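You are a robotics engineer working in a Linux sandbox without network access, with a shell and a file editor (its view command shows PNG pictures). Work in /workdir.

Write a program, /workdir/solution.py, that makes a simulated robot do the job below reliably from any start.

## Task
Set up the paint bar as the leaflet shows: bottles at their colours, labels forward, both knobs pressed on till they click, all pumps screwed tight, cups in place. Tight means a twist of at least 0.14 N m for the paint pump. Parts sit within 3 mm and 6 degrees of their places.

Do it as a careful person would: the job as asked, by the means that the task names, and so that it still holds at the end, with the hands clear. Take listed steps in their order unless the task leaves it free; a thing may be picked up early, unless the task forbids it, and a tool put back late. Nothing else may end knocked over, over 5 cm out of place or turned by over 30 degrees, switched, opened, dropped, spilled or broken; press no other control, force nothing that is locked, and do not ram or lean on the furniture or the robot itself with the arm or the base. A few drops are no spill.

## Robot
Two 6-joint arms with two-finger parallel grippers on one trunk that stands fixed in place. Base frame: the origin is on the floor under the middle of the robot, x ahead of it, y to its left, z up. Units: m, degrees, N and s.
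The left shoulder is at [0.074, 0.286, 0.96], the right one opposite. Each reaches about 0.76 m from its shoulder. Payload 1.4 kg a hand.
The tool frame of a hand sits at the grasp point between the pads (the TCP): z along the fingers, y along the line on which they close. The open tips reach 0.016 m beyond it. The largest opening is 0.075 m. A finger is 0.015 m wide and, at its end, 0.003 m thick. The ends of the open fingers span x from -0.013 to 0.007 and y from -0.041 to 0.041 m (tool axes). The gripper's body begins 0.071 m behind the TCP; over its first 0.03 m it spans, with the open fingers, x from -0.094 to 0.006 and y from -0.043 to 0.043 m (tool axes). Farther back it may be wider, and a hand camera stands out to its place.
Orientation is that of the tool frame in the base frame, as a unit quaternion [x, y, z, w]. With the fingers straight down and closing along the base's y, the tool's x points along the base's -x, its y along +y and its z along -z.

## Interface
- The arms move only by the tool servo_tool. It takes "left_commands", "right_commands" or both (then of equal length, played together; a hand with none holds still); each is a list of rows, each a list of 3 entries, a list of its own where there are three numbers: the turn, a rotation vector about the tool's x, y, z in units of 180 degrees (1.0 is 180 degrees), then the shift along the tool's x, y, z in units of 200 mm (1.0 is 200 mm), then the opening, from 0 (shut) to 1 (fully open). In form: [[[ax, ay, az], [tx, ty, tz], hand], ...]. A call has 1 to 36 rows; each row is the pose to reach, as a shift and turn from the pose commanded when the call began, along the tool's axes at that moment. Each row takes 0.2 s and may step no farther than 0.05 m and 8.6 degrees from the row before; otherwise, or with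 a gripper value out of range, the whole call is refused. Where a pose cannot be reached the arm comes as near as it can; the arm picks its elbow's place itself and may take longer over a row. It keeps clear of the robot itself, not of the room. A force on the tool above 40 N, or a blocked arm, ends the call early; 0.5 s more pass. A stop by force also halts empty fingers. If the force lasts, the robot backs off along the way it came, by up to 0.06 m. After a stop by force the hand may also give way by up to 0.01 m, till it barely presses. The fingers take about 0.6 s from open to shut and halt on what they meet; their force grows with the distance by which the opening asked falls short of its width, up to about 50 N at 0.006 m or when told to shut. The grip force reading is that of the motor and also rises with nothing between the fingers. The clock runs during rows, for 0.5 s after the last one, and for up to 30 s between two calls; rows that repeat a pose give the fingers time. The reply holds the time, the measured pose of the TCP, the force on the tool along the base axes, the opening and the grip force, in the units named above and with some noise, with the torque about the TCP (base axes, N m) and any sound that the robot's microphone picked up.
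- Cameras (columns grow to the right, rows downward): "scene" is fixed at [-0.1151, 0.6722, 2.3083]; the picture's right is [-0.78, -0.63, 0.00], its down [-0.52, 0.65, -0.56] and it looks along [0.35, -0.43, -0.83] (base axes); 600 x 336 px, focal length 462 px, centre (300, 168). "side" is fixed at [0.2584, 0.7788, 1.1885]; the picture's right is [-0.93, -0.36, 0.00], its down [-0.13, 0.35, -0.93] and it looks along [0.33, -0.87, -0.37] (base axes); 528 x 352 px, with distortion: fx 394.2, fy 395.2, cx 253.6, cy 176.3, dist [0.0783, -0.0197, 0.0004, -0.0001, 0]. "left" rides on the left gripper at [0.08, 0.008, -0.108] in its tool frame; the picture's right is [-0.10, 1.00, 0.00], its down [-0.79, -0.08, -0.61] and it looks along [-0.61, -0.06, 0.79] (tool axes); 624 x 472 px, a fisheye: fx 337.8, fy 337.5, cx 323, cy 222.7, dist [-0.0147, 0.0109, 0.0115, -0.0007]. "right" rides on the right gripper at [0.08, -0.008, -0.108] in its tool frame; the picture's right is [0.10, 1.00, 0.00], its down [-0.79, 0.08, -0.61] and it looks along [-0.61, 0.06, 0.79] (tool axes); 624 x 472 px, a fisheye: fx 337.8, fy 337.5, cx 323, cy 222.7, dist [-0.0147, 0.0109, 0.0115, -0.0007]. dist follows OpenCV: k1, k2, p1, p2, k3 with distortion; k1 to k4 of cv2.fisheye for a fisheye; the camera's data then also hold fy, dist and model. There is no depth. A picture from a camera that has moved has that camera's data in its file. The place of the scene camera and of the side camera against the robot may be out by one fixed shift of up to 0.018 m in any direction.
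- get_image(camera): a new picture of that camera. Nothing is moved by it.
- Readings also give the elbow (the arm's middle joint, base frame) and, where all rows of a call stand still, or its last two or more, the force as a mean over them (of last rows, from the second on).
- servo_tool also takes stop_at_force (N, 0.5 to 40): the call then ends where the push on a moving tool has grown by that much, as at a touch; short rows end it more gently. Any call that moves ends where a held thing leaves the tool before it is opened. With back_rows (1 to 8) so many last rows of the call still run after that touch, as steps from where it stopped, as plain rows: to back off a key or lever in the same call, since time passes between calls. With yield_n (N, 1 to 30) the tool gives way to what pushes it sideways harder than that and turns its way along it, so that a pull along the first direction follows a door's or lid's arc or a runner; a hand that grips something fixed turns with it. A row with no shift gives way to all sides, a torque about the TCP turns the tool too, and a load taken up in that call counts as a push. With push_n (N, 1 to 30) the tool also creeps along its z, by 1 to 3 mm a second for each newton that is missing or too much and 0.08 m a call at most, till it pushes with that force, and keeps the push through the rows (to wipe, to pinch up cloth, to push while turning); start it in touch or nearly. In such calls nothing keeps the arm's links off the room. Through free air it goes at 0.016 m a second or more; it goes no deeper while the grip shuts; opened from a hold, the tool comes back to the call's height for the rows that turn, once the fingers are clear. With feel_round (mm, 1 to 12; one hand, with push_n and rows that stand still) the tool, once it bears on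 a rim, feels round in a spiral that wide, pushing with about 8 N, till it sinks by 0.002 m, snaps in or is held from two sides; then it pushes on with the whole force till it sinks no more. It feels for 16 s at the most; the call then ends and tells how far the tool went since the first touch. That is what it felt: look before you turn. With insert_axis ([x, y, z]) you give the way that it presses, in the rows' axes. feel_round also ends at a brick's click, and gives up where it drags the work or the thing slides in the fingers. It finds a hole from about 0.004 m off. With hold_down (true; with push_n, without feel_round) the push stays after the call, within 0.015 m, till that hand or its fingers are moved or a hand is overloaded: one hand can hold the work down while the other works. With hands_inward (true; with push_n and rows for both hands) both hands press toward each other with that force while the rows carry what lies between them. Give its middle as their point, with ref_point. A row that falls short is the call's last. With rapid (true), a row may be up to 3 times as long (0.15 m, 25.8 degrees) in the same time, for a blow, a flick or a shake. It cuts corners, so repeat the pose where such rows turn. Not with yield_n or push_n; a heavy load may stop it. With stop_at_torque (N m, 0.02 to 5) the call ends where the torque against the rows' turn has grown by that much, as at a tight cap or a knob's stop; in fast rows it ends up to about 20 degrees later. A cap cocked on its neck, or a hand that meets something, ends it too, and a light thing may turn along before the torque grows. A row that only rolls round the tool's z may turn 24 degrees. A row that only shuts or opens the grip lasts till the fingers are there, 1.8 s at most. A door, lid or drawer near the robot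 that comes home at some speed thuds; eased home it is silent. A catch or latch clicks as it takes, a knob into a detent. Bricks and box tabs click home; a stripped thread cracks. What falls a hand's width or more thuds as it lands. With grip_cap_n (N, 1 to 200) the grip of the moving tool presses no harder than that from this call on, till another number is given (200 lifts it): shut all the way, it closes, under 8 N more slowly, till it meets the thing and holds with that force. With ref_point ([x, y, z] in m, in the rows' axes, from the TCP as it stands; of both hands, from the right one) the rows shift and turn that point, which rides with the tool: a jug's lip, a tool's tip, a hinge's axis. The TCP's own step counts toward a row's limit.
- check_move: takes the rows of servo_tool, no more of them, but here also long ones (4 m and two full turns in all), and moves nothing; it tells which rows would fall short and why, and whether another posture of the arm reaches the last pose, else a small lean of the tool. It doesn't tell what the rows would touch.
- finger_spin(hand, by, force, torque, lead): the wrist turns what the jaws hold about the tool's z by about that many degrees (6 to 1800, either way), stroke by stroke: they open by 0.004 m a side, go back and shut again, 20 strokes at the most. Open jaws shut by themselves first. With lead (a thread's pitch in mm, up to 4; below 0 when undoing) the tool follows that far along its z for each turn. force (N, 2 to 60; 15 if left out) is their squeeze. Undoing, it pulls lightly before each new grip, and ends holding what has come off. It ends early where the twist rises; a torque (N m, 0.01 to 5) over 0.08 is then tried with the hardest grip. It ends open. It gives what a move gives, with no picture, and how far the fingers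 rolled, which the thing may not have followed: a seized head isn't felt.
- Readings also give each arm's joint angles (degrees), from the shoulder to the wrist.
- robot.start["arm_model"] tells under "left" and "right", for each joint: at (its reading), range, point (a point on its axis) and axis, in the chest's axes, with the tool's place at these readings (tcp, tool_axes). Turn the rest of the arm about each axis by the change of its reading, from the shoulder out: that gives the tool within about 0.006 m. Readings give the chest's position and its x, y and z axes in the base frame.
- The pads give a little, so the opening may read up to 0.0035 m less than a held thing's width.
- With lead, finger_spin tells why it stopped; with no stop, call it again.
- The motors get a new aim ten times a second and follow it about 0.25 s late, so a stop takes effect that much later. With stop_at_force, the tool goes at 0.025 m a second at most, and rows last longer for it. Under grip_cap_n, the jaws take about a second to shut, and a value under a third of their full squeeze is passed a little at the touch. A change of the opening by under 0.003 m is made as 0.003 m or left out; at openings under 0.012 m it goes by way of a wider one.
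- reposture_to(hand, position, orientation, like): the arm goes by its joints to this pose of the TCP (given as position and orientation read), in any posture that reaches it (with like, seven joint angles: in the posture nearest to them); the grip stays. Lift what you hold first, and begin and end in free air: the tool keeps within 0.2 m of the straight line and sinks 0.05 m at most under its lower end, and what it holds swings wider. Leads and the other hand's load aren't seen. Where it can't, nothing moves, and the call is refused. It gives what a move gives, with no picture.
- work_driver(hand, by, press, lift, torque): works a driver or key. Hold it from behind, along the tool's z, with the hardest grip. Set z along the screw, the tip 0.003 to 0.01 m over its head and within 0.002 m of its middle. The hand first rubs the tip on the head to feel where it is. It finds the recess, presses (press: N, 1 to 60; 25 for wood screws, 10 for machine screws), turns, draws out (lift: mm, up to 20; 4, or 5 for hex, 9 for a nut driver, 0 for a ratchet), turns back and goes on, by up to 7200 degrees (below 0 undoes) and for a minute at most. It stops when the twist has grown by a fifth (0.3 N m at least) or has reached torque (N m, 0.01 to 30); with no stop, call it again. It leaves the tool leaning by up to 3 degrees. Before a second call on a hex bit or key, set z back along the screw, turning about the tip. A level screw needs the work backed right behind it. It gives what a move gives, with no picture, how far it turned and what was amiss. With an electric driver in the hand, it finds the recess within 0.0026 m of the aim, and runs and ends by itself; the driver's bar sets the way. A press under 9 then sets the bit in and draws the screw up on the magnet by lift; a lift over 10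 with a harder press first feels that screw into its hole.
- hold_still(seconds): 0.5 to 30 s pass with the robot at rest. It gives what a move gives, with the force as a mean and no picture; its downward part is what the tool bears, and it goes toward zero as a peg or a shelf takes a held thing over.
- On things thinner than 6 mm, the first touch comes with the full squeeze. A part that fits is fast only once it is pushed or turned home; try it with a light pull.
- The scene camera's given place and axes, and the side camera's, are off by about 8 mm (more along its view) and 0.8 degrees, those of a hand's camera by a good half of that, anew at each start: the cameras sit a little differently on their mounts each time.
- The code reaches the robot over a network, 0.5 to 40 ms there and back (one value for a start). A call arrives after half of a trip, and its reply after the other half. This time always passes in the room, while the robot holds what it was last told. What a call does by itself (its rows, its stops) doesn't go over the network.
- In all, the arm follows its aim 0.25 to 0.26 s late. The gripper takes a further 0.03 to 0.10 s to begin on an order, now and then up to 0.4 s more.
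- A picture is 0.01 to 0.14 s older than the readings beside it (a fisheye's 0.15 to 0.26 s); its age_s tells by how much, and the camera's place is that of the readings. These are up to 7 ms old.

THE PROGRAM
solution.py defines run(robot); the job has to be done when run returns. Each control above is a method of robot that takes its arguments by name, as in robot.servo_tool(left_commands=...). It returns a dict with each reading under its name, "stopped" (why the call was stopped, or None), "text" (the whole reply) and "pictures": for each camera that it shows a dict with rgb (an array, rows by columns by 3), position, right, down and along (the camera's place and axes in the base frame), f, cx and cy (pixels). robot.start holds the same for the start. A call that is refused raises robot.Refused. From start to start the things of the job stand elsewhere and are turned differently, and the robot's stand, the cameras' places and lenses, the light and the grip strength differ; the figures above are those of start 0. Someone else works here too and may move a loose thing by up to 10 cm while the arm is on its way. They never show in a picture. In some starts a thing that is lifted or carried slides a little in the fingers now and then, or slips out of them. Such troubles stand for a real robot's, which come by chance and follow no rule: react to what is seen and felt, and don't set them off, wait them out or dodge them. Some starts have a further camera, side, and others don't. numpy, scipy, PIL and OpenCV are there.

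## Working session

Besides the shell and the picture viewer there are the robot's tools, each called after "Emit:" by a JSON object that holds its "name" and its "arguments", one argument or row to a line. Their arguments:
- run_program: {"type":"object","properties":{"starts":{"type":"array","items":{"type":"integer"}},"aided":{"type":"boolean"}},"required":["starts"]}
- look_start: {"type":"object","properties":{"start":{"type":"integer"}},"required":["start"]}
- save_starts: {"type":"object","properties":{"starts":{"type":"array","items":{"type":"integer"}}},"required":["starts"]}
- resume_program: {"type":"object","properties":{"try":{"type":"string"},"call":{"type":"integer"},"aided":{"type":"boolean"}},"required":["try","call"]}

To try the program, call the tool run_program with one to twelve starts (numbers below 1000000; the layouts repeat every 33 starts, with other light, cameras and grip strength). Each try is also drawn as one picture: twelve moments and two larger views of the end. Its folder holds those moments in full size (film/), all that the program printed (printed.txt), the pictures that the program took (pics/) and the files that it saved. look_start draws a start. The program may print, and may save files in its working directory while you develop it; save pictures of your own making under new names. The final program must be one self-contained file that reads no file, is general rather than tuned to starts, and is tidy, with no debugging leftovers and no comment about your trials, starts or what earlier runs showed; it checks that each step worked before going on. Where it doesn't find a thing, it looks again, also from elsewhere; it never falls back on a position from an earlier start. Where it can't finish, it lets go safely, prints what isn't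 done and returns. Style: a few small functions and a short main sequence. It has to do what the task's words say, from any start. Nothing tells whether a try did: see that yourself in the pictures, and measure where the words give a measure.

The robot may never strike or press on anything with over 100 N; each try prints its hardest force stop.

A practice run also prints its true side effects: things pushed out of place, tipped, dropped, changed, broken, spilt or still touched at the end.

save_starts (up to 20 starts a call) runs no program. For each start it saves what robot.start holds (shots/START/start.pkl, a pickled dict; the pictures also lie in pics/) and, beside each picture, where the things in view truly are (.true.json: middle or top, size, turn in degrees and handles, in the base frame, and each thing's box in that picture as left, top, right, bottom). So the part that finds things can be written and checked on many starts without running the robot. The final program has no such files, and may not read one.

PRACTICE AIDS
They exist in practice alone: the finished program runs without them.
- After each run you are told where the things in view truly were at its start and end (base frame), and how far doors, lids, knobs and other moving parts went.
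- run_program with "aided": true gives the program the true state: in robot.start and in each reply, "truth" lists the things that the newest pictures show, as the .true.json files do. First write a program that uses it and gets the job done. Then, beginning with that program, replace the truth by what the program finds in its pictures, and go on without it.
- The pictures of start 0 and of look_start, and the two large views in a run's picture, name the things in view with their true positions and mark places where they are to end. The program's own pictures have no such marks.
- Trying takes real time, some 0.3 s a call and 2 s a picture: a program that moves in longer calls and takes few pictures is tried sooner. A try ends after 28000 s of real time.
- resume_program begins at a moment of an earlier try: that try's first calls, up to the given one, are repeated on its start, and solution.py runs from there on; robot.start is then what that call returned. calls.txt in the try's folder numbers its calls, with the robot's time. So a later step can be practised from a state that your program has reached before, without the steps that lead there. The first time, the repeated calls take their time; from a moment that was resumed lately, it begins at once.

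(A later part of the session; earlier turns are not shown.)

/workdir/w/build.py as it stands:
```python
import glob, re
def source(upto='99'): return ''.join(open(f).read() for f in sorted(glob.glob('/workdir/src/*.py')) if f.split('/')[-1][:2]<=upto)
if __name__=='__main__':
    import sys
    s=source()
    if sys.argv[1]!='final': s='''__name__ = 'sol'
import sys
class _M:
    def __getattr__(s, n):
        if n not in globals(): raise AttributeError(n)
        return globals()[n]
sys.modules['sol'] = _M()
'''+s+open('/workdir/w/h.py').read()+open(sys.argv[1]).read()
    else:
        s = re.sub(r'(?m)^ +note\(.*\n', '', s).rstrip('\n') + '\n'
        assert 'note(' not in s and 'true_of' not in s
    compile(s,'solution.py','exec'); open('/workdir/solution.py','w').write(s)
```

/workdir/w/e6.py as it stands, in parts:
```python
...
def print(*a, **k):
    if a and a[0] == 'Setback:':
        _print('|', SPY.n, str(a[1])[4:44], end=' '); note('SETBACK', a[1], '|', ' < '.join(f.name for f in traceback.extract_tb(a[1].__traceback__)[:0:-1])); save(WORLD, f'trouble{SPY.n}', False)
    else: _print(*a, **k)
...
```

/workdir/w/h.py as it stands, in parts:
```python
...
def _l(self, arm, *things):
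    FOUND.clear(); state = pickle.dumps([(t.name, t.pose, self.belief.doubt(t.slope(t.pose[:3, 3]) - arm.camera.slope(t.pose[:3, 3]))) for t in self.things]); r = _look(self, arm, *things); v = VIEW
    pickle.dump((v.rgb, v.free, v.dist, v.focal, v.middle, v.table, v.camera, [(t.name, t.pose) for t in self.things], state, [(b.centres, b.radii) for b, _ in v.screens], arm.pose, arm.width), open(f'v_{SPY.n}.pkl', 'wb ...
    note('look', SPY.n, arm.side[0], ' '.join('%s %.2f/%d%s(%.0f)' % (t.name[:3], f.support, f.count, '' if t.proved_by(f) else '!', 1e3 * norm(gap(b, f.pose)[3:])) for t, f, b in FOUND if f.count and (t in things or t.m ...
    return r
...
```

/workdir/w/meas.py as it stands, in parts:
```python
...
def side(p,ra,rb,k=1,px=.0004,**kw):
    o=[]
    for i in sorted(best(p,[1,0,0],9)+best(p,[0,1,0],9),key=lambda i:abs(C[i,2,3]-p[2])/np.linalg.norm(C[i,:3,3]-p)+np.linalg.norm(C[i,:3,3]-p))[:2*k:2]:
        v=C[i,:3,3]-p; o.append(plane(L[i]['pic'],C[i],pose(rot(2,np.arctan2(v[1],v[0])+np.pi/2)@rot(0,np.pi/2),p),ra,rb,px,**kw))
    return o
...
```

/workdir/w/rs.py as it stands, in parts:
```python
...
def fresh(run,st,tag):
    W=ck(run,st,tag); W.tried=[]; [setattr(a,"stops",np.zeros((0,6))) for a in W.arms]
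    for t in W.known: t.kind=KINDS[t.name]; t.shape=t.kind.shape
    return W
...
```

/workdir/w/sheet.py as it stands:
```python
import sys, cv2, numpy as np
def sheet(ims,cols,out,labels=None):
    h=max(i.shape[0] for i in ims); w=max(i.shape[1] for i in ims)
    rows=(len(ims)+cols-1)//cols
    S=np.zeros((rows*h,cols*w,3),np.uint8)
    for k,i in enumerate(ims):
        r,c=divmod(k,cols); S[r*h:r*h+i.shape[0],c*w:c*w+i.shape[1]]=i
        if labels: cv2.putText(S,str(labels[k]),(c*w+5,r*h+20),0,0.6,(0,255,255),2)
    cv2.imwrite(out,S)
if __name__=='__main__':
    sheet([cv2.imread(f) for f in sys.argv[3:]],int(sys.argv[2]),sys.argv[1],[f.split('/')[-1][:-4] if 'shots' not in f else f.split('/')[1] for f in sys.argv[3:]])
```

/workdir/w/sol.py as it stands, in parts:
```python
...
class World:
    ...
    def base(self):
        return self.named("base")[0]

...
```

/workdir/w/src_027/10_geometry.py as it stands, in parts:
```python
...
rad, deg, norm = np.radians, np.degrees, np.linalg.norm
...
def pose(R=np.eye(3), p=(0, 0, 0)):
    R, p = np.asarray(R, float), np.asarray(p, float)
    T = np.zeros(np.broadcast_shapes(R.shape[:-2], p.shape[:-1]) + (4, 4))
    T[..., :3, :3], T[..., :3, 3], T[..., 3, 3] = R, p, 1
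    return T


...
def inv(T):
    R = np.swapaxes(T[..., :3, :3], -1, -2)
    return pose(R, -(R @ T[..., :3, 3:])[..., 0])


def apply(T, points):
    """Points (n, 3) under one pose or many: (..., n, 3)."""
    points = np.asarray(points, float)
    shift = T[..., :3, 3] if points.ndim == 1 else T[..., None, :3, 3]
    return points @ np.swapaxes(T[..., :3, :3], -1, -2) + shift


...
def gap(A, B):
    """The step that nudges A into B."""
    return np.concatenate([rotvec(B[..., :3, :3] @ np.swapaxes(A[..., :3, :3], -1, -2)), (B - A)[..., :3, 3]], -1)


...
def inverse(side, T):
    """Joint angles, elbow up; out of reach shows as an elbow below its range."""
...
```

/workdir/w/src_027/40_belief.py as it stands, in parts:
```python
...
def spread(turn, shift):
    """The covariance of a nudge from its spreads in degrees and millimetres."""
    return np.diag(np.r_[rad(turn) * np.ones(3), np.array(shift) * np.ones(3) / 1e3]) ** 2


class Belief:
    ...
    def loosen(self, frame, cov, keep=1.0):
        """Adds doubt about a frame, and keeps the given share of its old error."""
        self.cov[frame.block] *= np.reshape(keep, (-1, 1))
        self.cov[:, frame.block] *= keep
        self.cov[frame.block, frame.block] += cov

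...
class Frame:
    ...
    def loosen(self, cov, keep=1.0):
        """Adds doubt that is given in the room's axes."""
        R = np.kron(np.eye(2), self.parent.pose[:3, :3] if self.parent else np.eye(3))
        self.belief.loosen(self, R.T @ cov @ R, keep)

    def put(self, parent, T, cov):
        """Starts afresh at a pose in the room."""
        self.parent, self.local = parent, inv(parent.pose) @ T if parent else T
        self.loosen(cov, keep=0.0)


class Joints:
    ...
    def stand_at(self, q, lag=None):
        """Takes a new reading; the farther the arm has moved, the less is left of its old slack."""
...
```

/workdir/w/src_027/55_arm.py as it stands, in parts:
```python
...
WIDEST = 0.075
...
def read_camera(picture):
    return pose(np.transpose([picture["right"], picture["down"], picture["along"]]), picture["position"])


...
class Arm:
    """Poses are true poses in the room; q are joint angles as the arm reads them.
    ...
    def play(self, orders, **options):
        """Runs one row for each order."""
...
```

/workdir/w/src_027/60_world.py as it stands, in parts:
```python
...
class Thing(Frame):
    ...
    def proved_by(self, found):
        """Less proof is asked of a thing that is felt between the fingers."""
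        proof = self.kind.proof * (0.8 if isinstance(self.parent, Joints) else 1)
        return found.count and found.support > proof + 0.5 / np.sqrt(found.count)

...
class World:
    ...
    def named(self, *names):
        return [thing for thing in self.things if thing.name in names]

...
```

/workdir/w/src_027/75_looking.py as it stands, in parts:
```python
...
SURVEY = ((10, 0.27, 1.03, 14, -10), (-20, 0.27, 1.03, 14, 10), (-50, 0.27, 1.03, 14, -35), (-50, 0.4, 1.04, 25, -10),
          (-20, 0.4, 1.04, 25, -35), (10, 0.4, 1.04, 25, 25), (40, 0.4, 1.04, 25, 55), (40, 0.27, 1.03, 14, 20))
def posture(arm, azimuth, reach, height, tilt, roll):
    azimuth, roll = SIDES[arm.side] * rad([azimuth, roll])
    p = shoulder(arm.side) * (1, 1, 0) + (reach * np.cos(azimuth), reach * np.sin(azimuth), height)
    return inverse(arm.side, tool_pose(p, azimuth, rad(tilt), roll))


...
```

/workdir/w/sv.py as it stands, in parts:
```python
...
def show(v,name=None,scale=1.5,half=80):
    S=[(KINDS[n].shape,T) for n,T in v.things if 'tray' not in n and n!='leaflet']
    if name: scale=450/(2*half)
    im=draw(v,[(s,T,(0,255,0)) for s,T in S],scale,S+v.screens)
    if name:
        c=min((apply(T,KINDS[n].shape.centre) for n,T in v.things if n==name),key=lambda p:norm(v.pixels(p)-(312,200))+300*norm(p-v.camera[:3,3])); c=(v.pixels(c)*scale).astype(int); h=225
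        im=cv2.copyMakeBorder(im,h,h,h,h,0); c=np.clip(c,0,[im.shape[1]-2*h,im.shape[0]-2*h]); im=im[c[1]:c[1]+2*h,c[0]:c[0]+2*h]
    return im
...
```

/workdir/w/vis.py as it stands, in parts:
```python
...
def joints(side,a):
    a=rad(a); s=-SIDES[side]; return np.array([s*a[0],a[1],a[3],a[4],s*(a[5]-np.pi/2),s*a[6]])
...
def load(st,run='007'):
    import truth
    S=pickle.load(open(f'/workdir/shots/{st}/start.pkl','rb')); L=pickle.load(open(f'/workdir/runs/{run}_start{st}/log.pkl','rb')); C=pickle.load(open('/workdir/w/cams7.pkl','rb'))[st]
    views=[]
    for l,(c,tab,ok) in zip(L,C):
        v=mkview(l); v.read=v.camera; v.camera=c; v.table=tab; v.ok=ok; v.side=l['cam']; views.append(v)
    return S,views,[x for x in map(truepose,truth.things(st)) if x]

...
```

```bash
cd /workdir; ls runs | tail -5; diff -r src w/src_027 && echo same; cat src/40_belief.py; sed -n 1,144p src/30_views.py
```

```text
027_start107
027_start108
027_start109
028_start102
028_start103
same
# ---------------------------------------------------------------- what the robot believes

def spread(turn, shift):
    """The covariance of a nudge from its spreads in degrees and millimetres."""
    return np.diag(np.r_[rad(turn) * np.ones(3), np.array(shift) * np.ones(3) / 1e3]) ** 2


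class Belief:
    """A Kalman filter over the errors of the joints, the cameras' mounts and the things' poses."""

    def __init__(self):
        self.cov, self.frames = np.zeros((0, 0)), []

    def enrol(self, frame, cov):
        frame.block = slice(len(self.cov), len(self.cov) + len(cov))
        self.cov = np.pad(self.cov, (0, len(cov)))
        self.frames.append(frame)
        self.loosen(frame, cov)

    def loosen(self, frame, cov, keep=1.0):
        """Adds doubt about a frame, and keeps the given share of its old error."""
        self.cov[frame.block] *= np.reshape(keep, (-1, 1))
        self.cov[:, frame.block] *= keep
        self.cov[frame.block, frame.block] += cov

    def doubt(self, slope):
        return slope @ self.cov @ slope.T

    def absorb(self, slope, doubt, found):
        gain = self.cov @ slope.T @ np.linalg.inv(np.eye(6) + found.information @ doubt)
        steps = gain @ found.pull
        self.cov -= gain @ found.information @ slope @ self.cov
        self.cov = (self.cov + self.cov.T) / 2
        for frame in self.frames:
            frame.correct(steps[frame.block])


class Frame:
    """Something that rides on its parent, or stands in the room, at a pose that is not known exactly."""

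    def __init__(self, belief, parent, local, cov):
        self.belief, self.parent, self.local = belief, parent, local
        belief.enrol(self, cov)

    @property
    def pose(self):
        return self.parent.pose @ self.local if self.parent else self.local

    def correct(self, step):
        self.local = nudged(self.local, step)

    def slope(self, point):
        """How the errors nudge a frame that rides on this one at the point."""
        slope = self.parent.slope(point) if self.parent else np.zeros((6, len(self.belief.cov)))
        R = self.parent.pose[:3, :3] if self.parent else np.eye(3)
        slope[:, self.block] += np.block([[R, 0 * R], [np.cross(R.T, point - self.pose[:3, 3]).T, R]])
        return slope

    def loosen(self, cov, keep=1.0):
        """Adds doubt that is given in the room's axes."""
        R = np.kron(np.eye(2), self.parent.pose[:3, :3] if self.parent else np.eye(3))
        self.belief.loosen(self, R.T @ cov @ R, keep)

    def put(self, parent, T, cov):
        """Starts afresh at a pose in the room."""
        self.parent, self.local = parent, inv(parent.pose) @ T if parent else T
        self.loosen(cov, keep=0.0)


class Joints:
    """Where an arm truly is: its stand and its joints' zeros are off, it sags, it has slack, and its turret has play."""

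    ZERO, SAG = rad([0.3, 0.5, 0.5, 2.8, 1.8, 2.8]), rad([0, 0.06, 0.15, 0.4, 0.4, 0.1])
    SLACK, PLAY = rad(0.12), rad(0.14)

    def __init__(self, belief, side, q):
        self.belief, self.side, self.q, self.lag, self.errors = belief, side, q, 0.0, np.zeros(18)
        self.stand = Frame(belief, None, at(*shoulder(side)), spread(0.5, (6, 4, 3)))
        belief.enrol(self, np.diag(np.r_[self.ZERO, self.SAG, np.full(6, self.SLACK)]) ** 2)
        self.correct(0)

    def basis(self, q):
        return np.c_[np.eye(6), np.diag(weight_torques(self.side, q)), np.eye(6)]

    def correct(self, step):
        self.errors += step
        self.mix, self.foot = self.basis(self.q), self.stand.pose @ at(*-shoulder(self.side))
        self.bias = self.mix @ self.errors - self.lag * np.eye(6)[0]
        self.pose = self.place(self.q)

    def place(self, q):
        """The tool's true pose at these readings."""
        return self.foot @ forward(self.side, q + self.bias)

    def solve(self, T):
        """The readings at which the tool truly has this pose."""
        return inverse(self.side, inv(self.foot) @ T) - self.bias

    def room(self, q):
        """How far the readings are from the joints' ends, which come sooner where a joint's zero is off."""
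        shift = 1.5 * self.bias
        return np.minimum(q + np.minimum(shift, 0) - JOINT_MIN, JOINT_MAX - q - np.maximum(shift, 0)).min(-1)

    def slope(self, point):
        slope = self.stand.slope(point)
        slope[:, self.block] = jacobian(self.side, self.q + self.bias, apply(inv(self.foot), point)) @ self.mix
        return slope

    def lag_at(self, q):
        return np.clip(self.lag + q[0] - self.q[0], -self.PLAY, self.PLAY)

    def stand_at(self, q, lag=None):
        """Takes a new reading; the farther the arm has moved, the less is left of its old slack."""
        keep = np.exp(-norm(q - self.q) / 1.5 - min(norm(q - self.q), 0.02))
        shares = np.r_[np.ones(12), np.full(6, keep)]
        self.belief.loosen(self, np.diag((1 - shares ** 2) * self.SLACK ** 2), shares)
        self.q, self.lag = q, self.lag_at(q) if lag is None else lag
        self.correct((shares - 1) * self.errors)


# ---------------------------------------------------------------- pictures

def hand_parts(width):
    """The corners of the hand's convex parts in the tool frame: three for each finger, then the body."""
    slices = ((0.016, -0.002, 0.003), (-0.010, -0.026, 0.007), (-0.035, -0.050, 0.017), (-0.058, -0.094, 0.024))
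    rings = [[(x, y, z) for x in (back, 0.007) for y in (width / 2, width / 2 + thick)] for z, back, thick in slices]
    parts = [np.array(a + b) * [1, way, 1] for way in (1, -1) for a, b in zip(rings, rings[1:])]
    return parts + [np.stack(grid((-0.094, 0.006), (-0.048, 0, 0.048), (-0.057, -0.09, -0.13)), 1)]


class View:
    """A picture of a hand camera, with the camera's pose and a mask of what its own hand leaves free."""

    def __init__(self, picture, width, mount):
        self.rgb, self.dist = np.ascontiguousarray(picture["rgb"]), picture["dist"]
        self.focal, self.middle = np.array([picture["f"], picture["fy"]]), np.array([picture["cx"], picture["cy"]])
        self.camera, self.table = np.eye(4), np.full(3, 140.0)
        self.free = self.voting = np.zeros(self.rgb.shape[:2], np.uint8)
        self.free[3:-3, 3:-3] = 1
        for part in hand_parts(width) if mount is not None else ():
            corners = apply(inv(mount), part)
            outline = cv2.convexHull(self.project((corners + corners[:, None]).reshape(-1, 3)).astype(np.int32))
            cv2.fillConvexPoly(self.free, outline, 0)
            cv2.polylines(self.free, [outline], True, 0, 7)

    def project(self, points):
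        radius = np.hypot(points[..., 0], points[..., 1]) + 1e-9
        angle = np.minimum(np.arctan2(radius, points[..., 2]), 1.4)
        stretch = angle * np.polyval([*self.dist[::-1], 1], angle * angle) / radius
        return self.middle + self.focal * points[..., :2] * stretch[..., None]

    def pixels(self, points):
        return self.project(apply(inv(self.camera), points))

    def index(self, pixels):
        height, width = self.free.shape
        return np.clip(pixels[..., 1] + 0.5, 0, height - 1).astype(int), np.clip(pixels[..., 0] + 0.5, 0, width - 1).astype(int)

    def shows(self, pixels):
        return self.free[self.index(pixels)] > 0

    def sees(self, points, others):
        """Which of the points the picture shows, with these shapes at these poses in the way."""
        seen = self.shows(self.pixels(points))
        seen[seen] = unhidden(self.camera[:3, 3], points[seen], others)
        return seen

    def colours(self, pixels):
        flat = pixels.reshape(len(pixels), -1, 2).astype(np.float32)
        found = cv2.remap(self.rgb, flat, None, cv2.INTER_LINEAR, borderMode=cv2.BORDER_REPLICATE)
        return found.reshape(pixels.shape[:-1] + (3,)).astype(np.float32)

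    @cached_property
    def chances(self):
        """For each paint, how likely each pixel shows it (0 to 255, at half size)."""
        tints = tint(cv2.resize(self.rgb, None, fx=0.5, fy=0.5, interpolation=cv2.INTER_AREA) / np.float32(self.table), np.float32(1))
        likely = np.stack([(1 + strangeness(tints, k) / 8) ** -5.5 / PAINT_SPREAD[k].prod() for k in PAINT.values()], -1)
        return (255 * likely / (likely.sum(-1, keepdims=True) + 3)).astype(np.uint8)

    def explain(self, solids):
        """Keeps the pixels in which these shapes at these poses appear from voting."""
        self.voting = self.free.copy()
        for shape, T in solids:
            for prism in shape.solids:
                corners = apply(inv(self.camera) @ T, np.r_[prism.ring(prism.z0, 0.001), prism.ring(prism.z1, 0.001)])
                if len(corners := corners[corners[:, 2] > 0.02]):
                    cv2.fillConvexPoly(self.voting, cv2.convexHull(self.project(corners).astype(np.int32)), 0)

    def votes(self, points, paints):
        """How well the picture agrees that the points have these paints, and whether it shows them at all."""
        rows, columns = self.index(self.pixels(points))
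        shown = self.voting[rows, columns]
        return self.chances[rows // 2, columns // 2, paints] * shown / 255, shown

    def edges_near(self, pixels, normals, paints, reach):
        """The best edges across each normal: their offsets in pixels, and their merits from 0 to 1."""
        steps = np.arange(-reach - 3, reach + 4)
        line = pixels[:, None] + steps[:, None] * normals[:, None]
        sideways = np.array([-2.0, -1, 0, 1, 2])[:, None, None] * (normals[:, ::-1] * [1, -1])[:, None, None]
        colours = self.colours(line[:, None] + sideways).mean(1)
        change = norm(colours[:, 2:] - colours[:, :-2], axis=-1)
        before, here, after = change[:, 1:-3], change[:, 2:-2], change[:, 3:-1]
        inner, outer = tint(colours[:, 1:-5], self.table), tint(colours[:, 5:-1], self.table)
        contrast = np.minimum(norm((inner - outer) * [2, 2, 1], axis=-1), 2.5 * here / (colours[:, 3:-3].mean(-1) + 25))
        merits = contrast ** 2 / (contrast ** 2 + 0.15 ** 2) * (here >= before) * (here > after) * self.shows(line[:, 3:-3])
        inside = np.minimum(strangeness(inner, paints[:, None]), strangeness(tint(colours[:, :-6], self.table), paints[:, None]))
        alike = np.exp(-norm((inner - outer)[..., :2], axis=-1) / 0.08)
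        merits *= np.where(paints[:, None] < 0, 0.7, (1 - 0.5 * alike) / (1 + (inside / 14) ** 2))
        offsets = steps[3:-3] + np.clip((before - after) / (2 * (before + after - 2 * here) - 1e-6), -0.5, 0.5)
        best = np.argsort(-merits, 1)[:, :2 + reach // 4]
        return np.take_along_axis(offsets, best, 1), np.take_along_axis(merits, best, 1)

    def outline(self, shape, T, others=()):
        """The shape's visible edge points: pixels, normals, paints, and the shift along the normals for a nudge."""
        points, tangents, outwards, paints = shape.edges(apply(inv(T), self.camera[:3, 3]))
        seen = self.sees(apply(T, points), [(shape, T), *others])
        placed = apply(T, points[seen])
        pixels = self.pixels(placed)
        slopes = (self.pixels(placed[:, None] + 1e-5 * np.eye(3)) - pixels[:, None]) / 1e-5
        along, out = (np.einsum("ni,nij->nj", v[seen] @ T[:3, :3].T, slopes) for v in (tangents, outwards))
        normals = unit(along)[:, ::-1] * [1, -1]
        normals *= np.where((normals * out).sum(1) < 0, -1, 1)[:, None]
        shifts = np.einsum("nij,nj->ni", slopes, normals)
        return pixels, normals, paints[seen], np.c_[np.cross(placed - T[:3, 3], shifts), shifts]


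Fit = namedtuple("Fit", "pose information pull support count")
BLUR = 0.3


def best_step(offsets, merits, slopes, start, blur):
    """From many first guesses, the step that lays the outline on most edges."""
    tries, size = 40 if blur > 1 else 1, len(start)
    steps = start + np.random.default_rng(0).normal(size=(tries, size)) * np.linspace(0, 1.5, tries)[:, None]
    pairs = (slopes[:, :, None] * slopes[:, None]).reshape(len(slopes), -1)
    for width in np.geomspace(blur, 0.7, 9):
        near = merits * np.exp(-0.5 * ((offsets - ((steps - start) @ slopes.T)[..., None]) / width) ** 2)
        total = near.sum(-1) + 1e-9
        weights = np.minimum(total, 1) / (2 * width ** 2)
        aims = (near * offsets).sum(-1) / total + slopes @ start
        steps = np.linalg.solve((weights @ pairs).reshape(-1, size, size) + np.eye(size), ((weights * aims) @ slopes)[..., None])[..., 0]
    best = np.argmax(near.max(-1).sum(1) - 0.5 * (steps ** 2).sum(1))
    return steps[best], near[best].max(-1), aims[best]


def fit(view, shape, guess, doubt, others=()):
    """Lays the shape's outline on the picture's edges, near a guess of the given covariance.
    The step is in units of that doubt; its last entry lets blur swell or shrink the outline."""
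    values, vectors = np.linalg.eigh(doubt)
    root, step, reach = vectors * np.sqrt(np.maximum(values, 0)), np.zeros(7), 60
    while True:
        pixels, normals, paints, slopes = view.outline(shape, nudged(guess, root @ step[:6]), others)
        if len(pixels) < 8:
            return Fit(guess, np.zeros((6, 6)), np.zeros(6), 0.0, 0)
        reach = int(np.clip(3 * np.percentile(norm(slopes @ root, axis=1), 80), 3, max(reach // 2, 3)))
        offsets, merits = view.edges_near(pixels, normals, paints, reach)
        swell = np.full(len(pixels), BLUR)
        step, hits, aims = best_step(offsets - BLUR * step[6], merits, np.c_[slopes @ root, swell], step, max(reach / 4, 1))
        if reach == 3:
            weights = hits / (0.15 + 0.012 * len(hits))
            weighted = slopes.T * weights - np.outer(slopes.T @ weights, weights) / (weights.sum() + BLUR ** -2)
            return Fit(nudged(guess, root @ step[:6]), weighted @ slopes, weighted @ aims, hits.mean(), len(hits))
```

```bash
cd /workdir/w; python - <<'EOF'
import glob,cv2,numpy as np,json
d='../runs/027_start103/pics/'
P={int(x.split('/')[-1].split('_')[0]):x for x in glob.glob(d+'*.png')}
ks=[788,792,794,801,803,807,888,890,899,901,908,910]
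ims=[]
for k in ks:
    im=cv2.imread(P[k]); im=cv2.resize(im[0:260,190:450],(390,390),interpolation=cv2.INTER_CUBIC); cv2.putText(im,str(k),(3,380),0,0.6,(0,0,255),2); ims.append(im)
cv2.imwrite('a.png',np.vstack([np.hstack(ims[i:i+4]) for i in (0,4,8)]))
EOF
sed -n 733,760p ../runs/027_start103/calls.txt | tr '\n' ';'
```

```text
733 986.3 s servo_tool;734 987.0 s servo_tool;735 987.0 s get_image;736 987.9 s servo_tool;737 987.9 s get_image;738 989.2 s servo_tool;739 989.9 s servo_tool;740 989.9 s get_image;741 990.8 s servo_tool;742 990.8 s get_image;743 991.9 s servo_tool;744 992.8 s servo_tool;745 993.7 s servo_tool;746 995.9 s servo_tool;747 997.6 s servo_tool;748 998.3 s servo_tool;749 998.3 s get_image;750 999.1 s servo_tool;751 999.1 s get_image;752 1000.2 s servo_tool;753 1001.5 s servo_tool;754 1002.2 s servo_tool;755 1002.2 s get_image;756 1007.7 s servo_tool;757 1008.9 s servo_tool;758 1013.0 s servo_tool;759 1014.7 s servo_tool;760 1015.4 s servo_tool;
```

View /workdir/w/a.png

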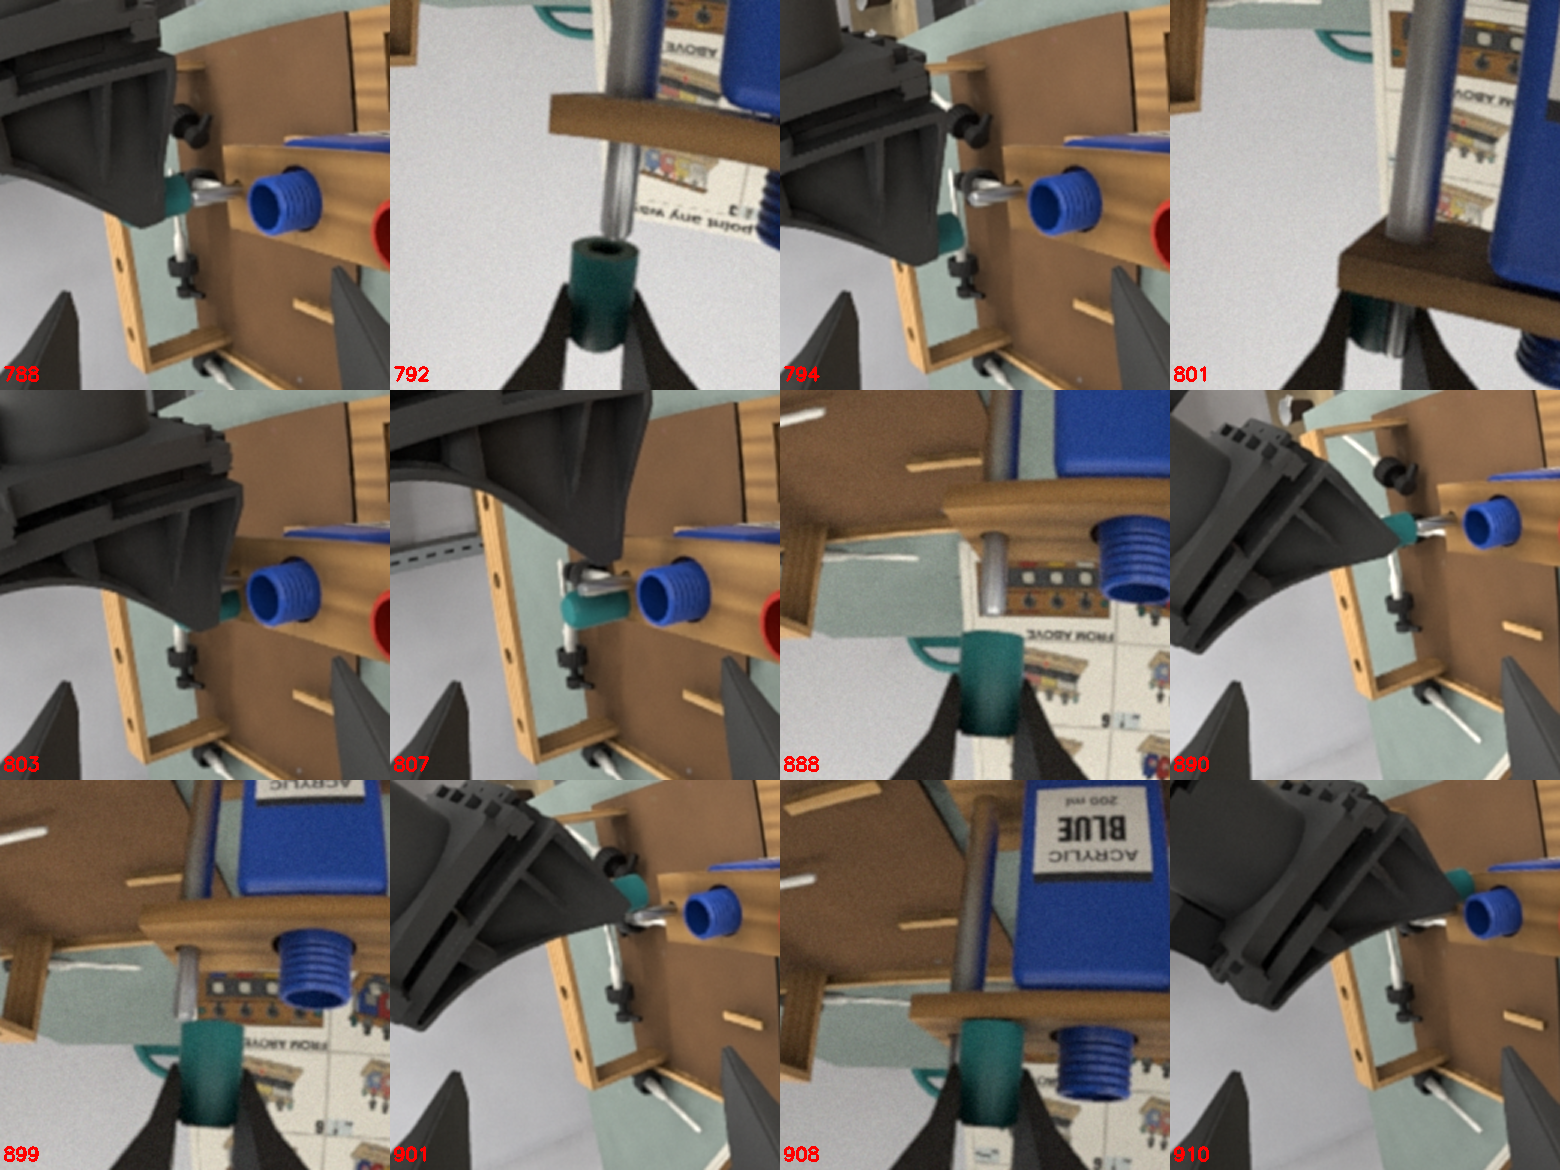

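```bash
cd /workdir/w; cat t12.py | head -40; cat rs.py | head -50; cat sv.py | head -40; ls ../runs/028_start103/ck*; ls ../runs/027_start103/pics | grep png | awk -F_ '$1>715 && $1<920' | tr '\n' ' '
```

```text
from t11 import *
def get(st): return pickle.load(open(f'/tmp/world{st}.pkl','rb'))
def crop(v,items,p,half=45,scale=4,others=()):
    im=draw(v,items,scale,others); c=(v.pixels(p)*scale).astype(int); h=half*scale
    im=cv2.copyMakeBorder(im,h,h,h,h,0); c=np.clip(c,0,[im.shape[1]-2*h,im.shape[0]-2*h]); return im[c[1]:c[1]+2*h,c[0]:c[0]+2*h]
if __name__=='__main__':
  for st in (0,8,19,27):
    W,V=get(st); TT=truth.things(st); B=[truepose(t)[1] for t in TT if 'base' in t['name']][0]; G=B@inv(W.base.pose)
    print(st,'gauge',gap(B,W.base.pose)*[57,57,57,1e3,1e3,1e3])
    for th in W.named(*COLOURS,'plate','rail'):
        t=[t for t in TT if th.name in t['name']][0]; print('  ',th.name,1e3*(apply(G,th.middle)-t['centre']),'sd',1e3*np.sqrt(np.diag(W.belief.doubt(th.slope(th.middle)-W.base.slope(th.middle))))[3:],'lean %.1f'%deg(lean(th.pose)))
  W,V=get(27); ims=[]
  for n in ('red','yellow'):
    th=W.named(n)[0]
    for v in W.best_views(V,th.shape,th.pose,W.solids(th,*W.arms),4): ims.append(crop(v,[(th.shape,th.pose,(0,255,0))],th.middle,55,4,W.solids(*W.arms,th)))
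  sheet(ims,4,'a.png')
# rebuild the views of the survey that follows a checkpoint
from vis import *
import glob,json
def views_after(W,run,st,a,b):
    V=[]
    fs=sorted(glob.glob(f'/workdir/runs/{int(run):03d}_start{st}/pics/*.png'),key=lambda s:int(s.split('/')[-1].split('_')[0]))
    for f in fs:
        n,side=f.split('/')[-1][:-4].split('_')
        if not a<int(n)<=b or side not in SIDES: continue
        p=json.load(open(f[:-3]+'json')); p['rgb']=cv2.imread(f)[...,::-1]; arm=W.arms[side=='right']; q0=arm.joints.q
        arm.joints.stand_at(inverse(side,read_camera(p)@inv(arm.mount))); arm.width=WIDEST; v=arm.snap(p); v.screens=[(Balls(*W.other(arm).balls(posture(W.other(arm),*SURVEY[-1]))),np.eye(4))]; v.n=int(n); V.append(v)
    return V
def fresh(run,st,tag):
    W=ck(run,st,tag); W.tried=[]; [setattr(a,"stops",np.zeros((0,6))) for a in W.arms]
    for t in W.known: t.kind=KINDS[t.name]; t.shape=t.kind.shape
    return W
if __name__=='__main__':
    W=fresh(18,6,'trouble1826'); V=views_after(W,18,6,1826,1879); print([v.n for v in V]); W.recall(V,[W.base]); W.recall(V)
    print(W.base.pose[:3,3],[ (t.name,t.pose[:3,3]) for t in W.named('rack','right tray')])
    kind=KINDS['pump']; spots=np.stack(grid(np.arange(W.edge,0.85,0.005),np.arange(-0.77,0.6,0.005)),1)
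    for tw in W.named('pump'): spots=spots[norm(spots-tw.pose[:2,3],axis=1)>0.022]
    for rests in kind.rests:
        for T in hunches(V,kind,rests,spots,5):
            e,T2,_=W.weigh(V,'pump',T); print(T[:3,3],T[:3,2],'%.1f'%e,W.vacant(PUMP,T,0.008))
def picno(run,st,n):
    """pics-folder number of the last picture taken up to log call n"""
    import re
    ns=[int(l.split()[0]) for l in open(f'/workdir/runs/{int(run):03d}_start{st}/log.txt',errors='ignore') if re.match(r'\d+ pic',l)]
    fs=sorted(k for f in glob.glob(f'/workdir/runs/{int(run):03d}_start{st}/pics/*.png') if (k:=int(f.split('/')[-1].split('_')[0])))
    k=sum(x<=n for x in ns); return fs[k-1] if k else 0
def views_between(W,run,st,a,b): return views_after(W,run,st,picno(run,st,a),picno(run,st,b))
# sv.py run start calls... : overlay of belief on looks ; call:name crops round a thing
from vis import *
def getview(run,st,n):
    v=View.__new__(View); v.rgb,v.free,v.dist,v.focal,v.middle,v.table,v.camera,things,state,scr,v.tool,v.width=pickle.load(open(f'/workdir/runs/{int(run):03d}_start{st}/v_{n}.pkl','rb'))
    v.screens=[(Balls(*b),np.eye(4)) for b in scr]; v.things=things; v.before=pickle.loads(state); return v
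def show(v,name=None,scale=1.5,half=80):
    S=[(KINDS[n].shape,T) for n,T in v.things if 'tray' not in n and n!='leaflet']
    if name: scale=450/(2*half)
    im=draw(v,[(s,T,(0,255,0)) for s,T in S],scale,S+v.screens)
    if name:
        c=min((apply(T,KINDS[n].shape.centre) for n,T in v.things if n==name),key=lambda p:norm(v.pixels(p)-(312,200))+300*norm(p-v.camera[:3,3])); c=(v.pixels(c)*scale).astype(int); h=225
        im=cv2.copyMakeBorder(im,h,h,h,h,0); c=np.clip(c,0,[im.shape[1]-2*h,im.shape[0]-2*h]); im=im[c[1]:c[1]+2*h,c[0]:c[0]+2*h]
    return im
if __name__=='__main__':
    ims=[]; run,st=sys.argv[1:3]; labels=[]
    for a in sys.argv[3:]:
        if '/' in a: run,st=a.split('/'); continue
        n,*r=a.split(':'); ims.append(show(getview(run,st,n),r[0] if r else None,1.1,int(r[1]) if len(r)>1 else 80)); labels.append(f'{st}.{n}')
    sheet(ims,3 if ims[0].shape[1]==450 else 2,'/workdir/w/a.png',labels)
../runs/028_start103/ck_blue3.pkl
../runs/028_start103/ck_end.pkl
../runs/028_start103/ck_knob5.pkl
../runs/028_start103/ck_knob6.pkl
../runs/028_start103/ck_plate4.pkl
../runs/028_start103/ck_red2.pkl
../runs/028_start103/ck_survey.pkl
../runs/028_start103/ck_trouble227.pkl
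../runs/028_start103/ck_white0.pkl
../runs/028_start103/ck_yellow1.pkl
719_right.png 722_right.png 726_right.png 730_right.png 735_right.png 740_right.png 746_right.png 749_right.png 754_left.png 757_left.png 760_left.png 763_left.png 766_left.png 769_left.png 772_left.png 775_left.png 778_right.png 781_right.png 786_right.png 788_left.png 792_right.png 794_left.png 801_right.png 803_left.png 807_left.png 813_left.png 816_left.png 819_left.png 822_left.png 825_left.png 828_left.png 831_left.png 834_left.png 840_right.png 843_right.png 846_right.png 849_right.png 852_right.png 855_right.png 858_right.png 861_right.png 865_right.png 870_right.png 873_right.png 879_right.png 883_right.png 888_right.png 890_left.png 893_right.png 895_left.png 899_right.png 901_left.png 908_right.png 910_left.png 914_left.png 919_right.png 
```

```bash
cd /workdir/w; cat > t101.py <<'EOF'
# approximate replay of an unaided try's pictures on a saved belief
from rs import *
import vis, sv
D='/workdir/runs/027_start103/pics/'
W=fresh(28,103,'knob5'); L,R=W.arms
def pic(n):
    f=glob.glob(D+f'{n:03d}_*.png')[0]; p=json.load(open(f[:-3]+'json')); p['rgb']=cv2.imread(f)[...,::-1].copy(); return W.arms['right' in f],p
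def stand(n):
    arm,p=pic(n); arm.joints.stand_at(inverse(arm.side,read_camera(p)@inv(arm.mount))); return arm,p
_snap=Arm.snap; CUR=[None]; Arm.snap=lambda s,picture=None:_snap(s,picture or CUR[0])
_m=World.match; F=[]
def m(s,v,t,slips=(0,)):
    b=t.pose; f=_m(s,v,t,slips); F.append((t,f,b)); m.v=v; return f
World.match=m; ims=[]; labels=[]
def look(n,*things,show=False):
    arm,CUR[0]=stand(n); F.clear(); W.look(arm,*things)
    k=1e3*apply(inv(W.base.pose),knob.middle)
    print(n,arm.side[0],' '.join('%s %.2f/%d%s(%.0f)'%(t.name[:3],f.support,f.count,'' if t.proved_by(f) else '!',1e3*norm(gap(b,f.pose)[3:])) for t,f,b in F if f.count and (t in things or t.parent)),'| knob',k.round(1),'local',(1e3*knob.local[:3,3]).round(1))
    if show:
        v=m.v; v.things=[(t.name,t.pose) for t in W.things]; v.camera=arm.camera.pose; ims.append(sv.show(v,None,1.25)); labels.append(str(n))
knob=[k for k in W.named('knob') if not k.parent][0]
W.base.loosen(W.base.play(4)); L.width=0.0; look(701,W.base); look(705,W.base); L.width=WIDEST; L.joints.stand_at(posture(L,*SURVEY[-1])); R.width=WIDEST
look(719,knob); look(722,knob); R.width=0.036; look(726,knob); look(730,knob)
R.width=0.0184; held=inv(R.pose)@knob.pose; held[1,3]=0; knob.put(R.joints,R.pose@held,knob.play(2)+spread(1,1)); R.load=knob
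look(735,knob); look(740,W.base,knob,show=True); look(746,W.base,knob); look(749,knob); stand(788)
knob.loosen(knob.play(1.5)); W.base.loosen(W.base.play(0.7))
for n in (786,788,792,794,801,803): look(n,W.base,knob,show=n<801)
sheet(ims,2,'a.png',labels)
EOF
python t101.py
```

```text
701 l bas 0.61/203(2) yel 0.64/50(3) whi 0.64/51(1) pla 0.59/136(1) kno 0.81/30(5) | knob [291.4   1.3  16.2] local [ 419.1 -270.5  756.9]
705 l bas 0.59/206(2) yel 0.52/50(1) whi 0.61/52(2) pla 0.56/135(1) kno 0.70/27(4) | knob [291.4   0.8  16.1] local [ 419.1 -270.5  756.9]
719 r kno 0.56/30!(3) | knob [291.5   0.8  16. ] local [ 419.1 -270.6  756.9]
722 r kno 0.80/30(1) | knob [291.5   0.8  16. ] local [ 419.1 -270.6  756.8]
726 r kno 0.62/30(1) | knob [291.6   0.9  15.9] local [ 419.2 -270.7  756.7]
730 r kno 0.52/29!(1) | knob [291.6   0.9  15.9] local [ 419.2 -270.7  756.7]
735 r kno 0.34/14!(1) | knob [292.7  -0.9   5.8] local [ 4.2  0.  28.1]
740 r bas 0.53/37(0) kno 0.39/20!(6) blu 0.43/44(1) red 0.45/32(0) pla 0.89/15(1) | knob [147.3  44.4 176.1] local [ 4.2  0.  28.1]
746 r bas 0.50/37(1) kno 0.39/20!(7) blu 0.46/48(1) red 0.39/36(2) pla 0.72/20(1) | knob [145.7  46.5 175.4] local [ 4.2  0.  28.1]
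749 r kno 0.44/20!(6) blu 0.38/49(1) red 0.37/36!(0) pla 0.79/20(1) | knob [145.6  46.4 175.5] local [ 4.2  0.  28.1]
786 r bas 0.31/40!(2) kno 0.60/18(15) blu 0.60/31(2) red 0.36/29!(1) pla 0.64/17(1) | knob [144.8  32.7 173.8] local [ 3.7  0.5 14.7]
788 l bas 0.55/71(18) kno 0.42/26!(12) blu 0.33/50!(3) red 0.38/50(1) yel 0.40/49(2) pla 0.49/78(4) | knob [138.2  15.4 172.3] local [ 3.7  0.5 14.7]
792 r bas 0.30/40!(1) kno 0.59/17(2) blu 0.20/32!(1) red 0.12/39!(1) pla 0.55/18(1) | knob [141.7  31.1 173.7] local [ 4.3  0.4 13.7]
794 l bas 0.53/84(0) kno 0.08/19!(1) blu 0.41/50(2) red 0.37/50!(0) yel 0.41/49(2) pla 0.50/78(3) | knob [141.8  31.3 173.7] local [ 4.3  0.4 13.7]
801 r bas 0.24/27!(1) blu 0.07/38!(0) red 0.08/36!(1) pla 0.08/15!(1) | knob [144.9  28.  139. ] local [ 4.3  0.4 13.7]
803 l bas 0.57/67(0) kno 0.42/23!(15) blu 0.54/50(4) red 0.38/50(1) yel 0.41/49(2) pla 0.50/62(2) | knob [145.  28. 139.] local [ 4.3  0.4 13.7]
```

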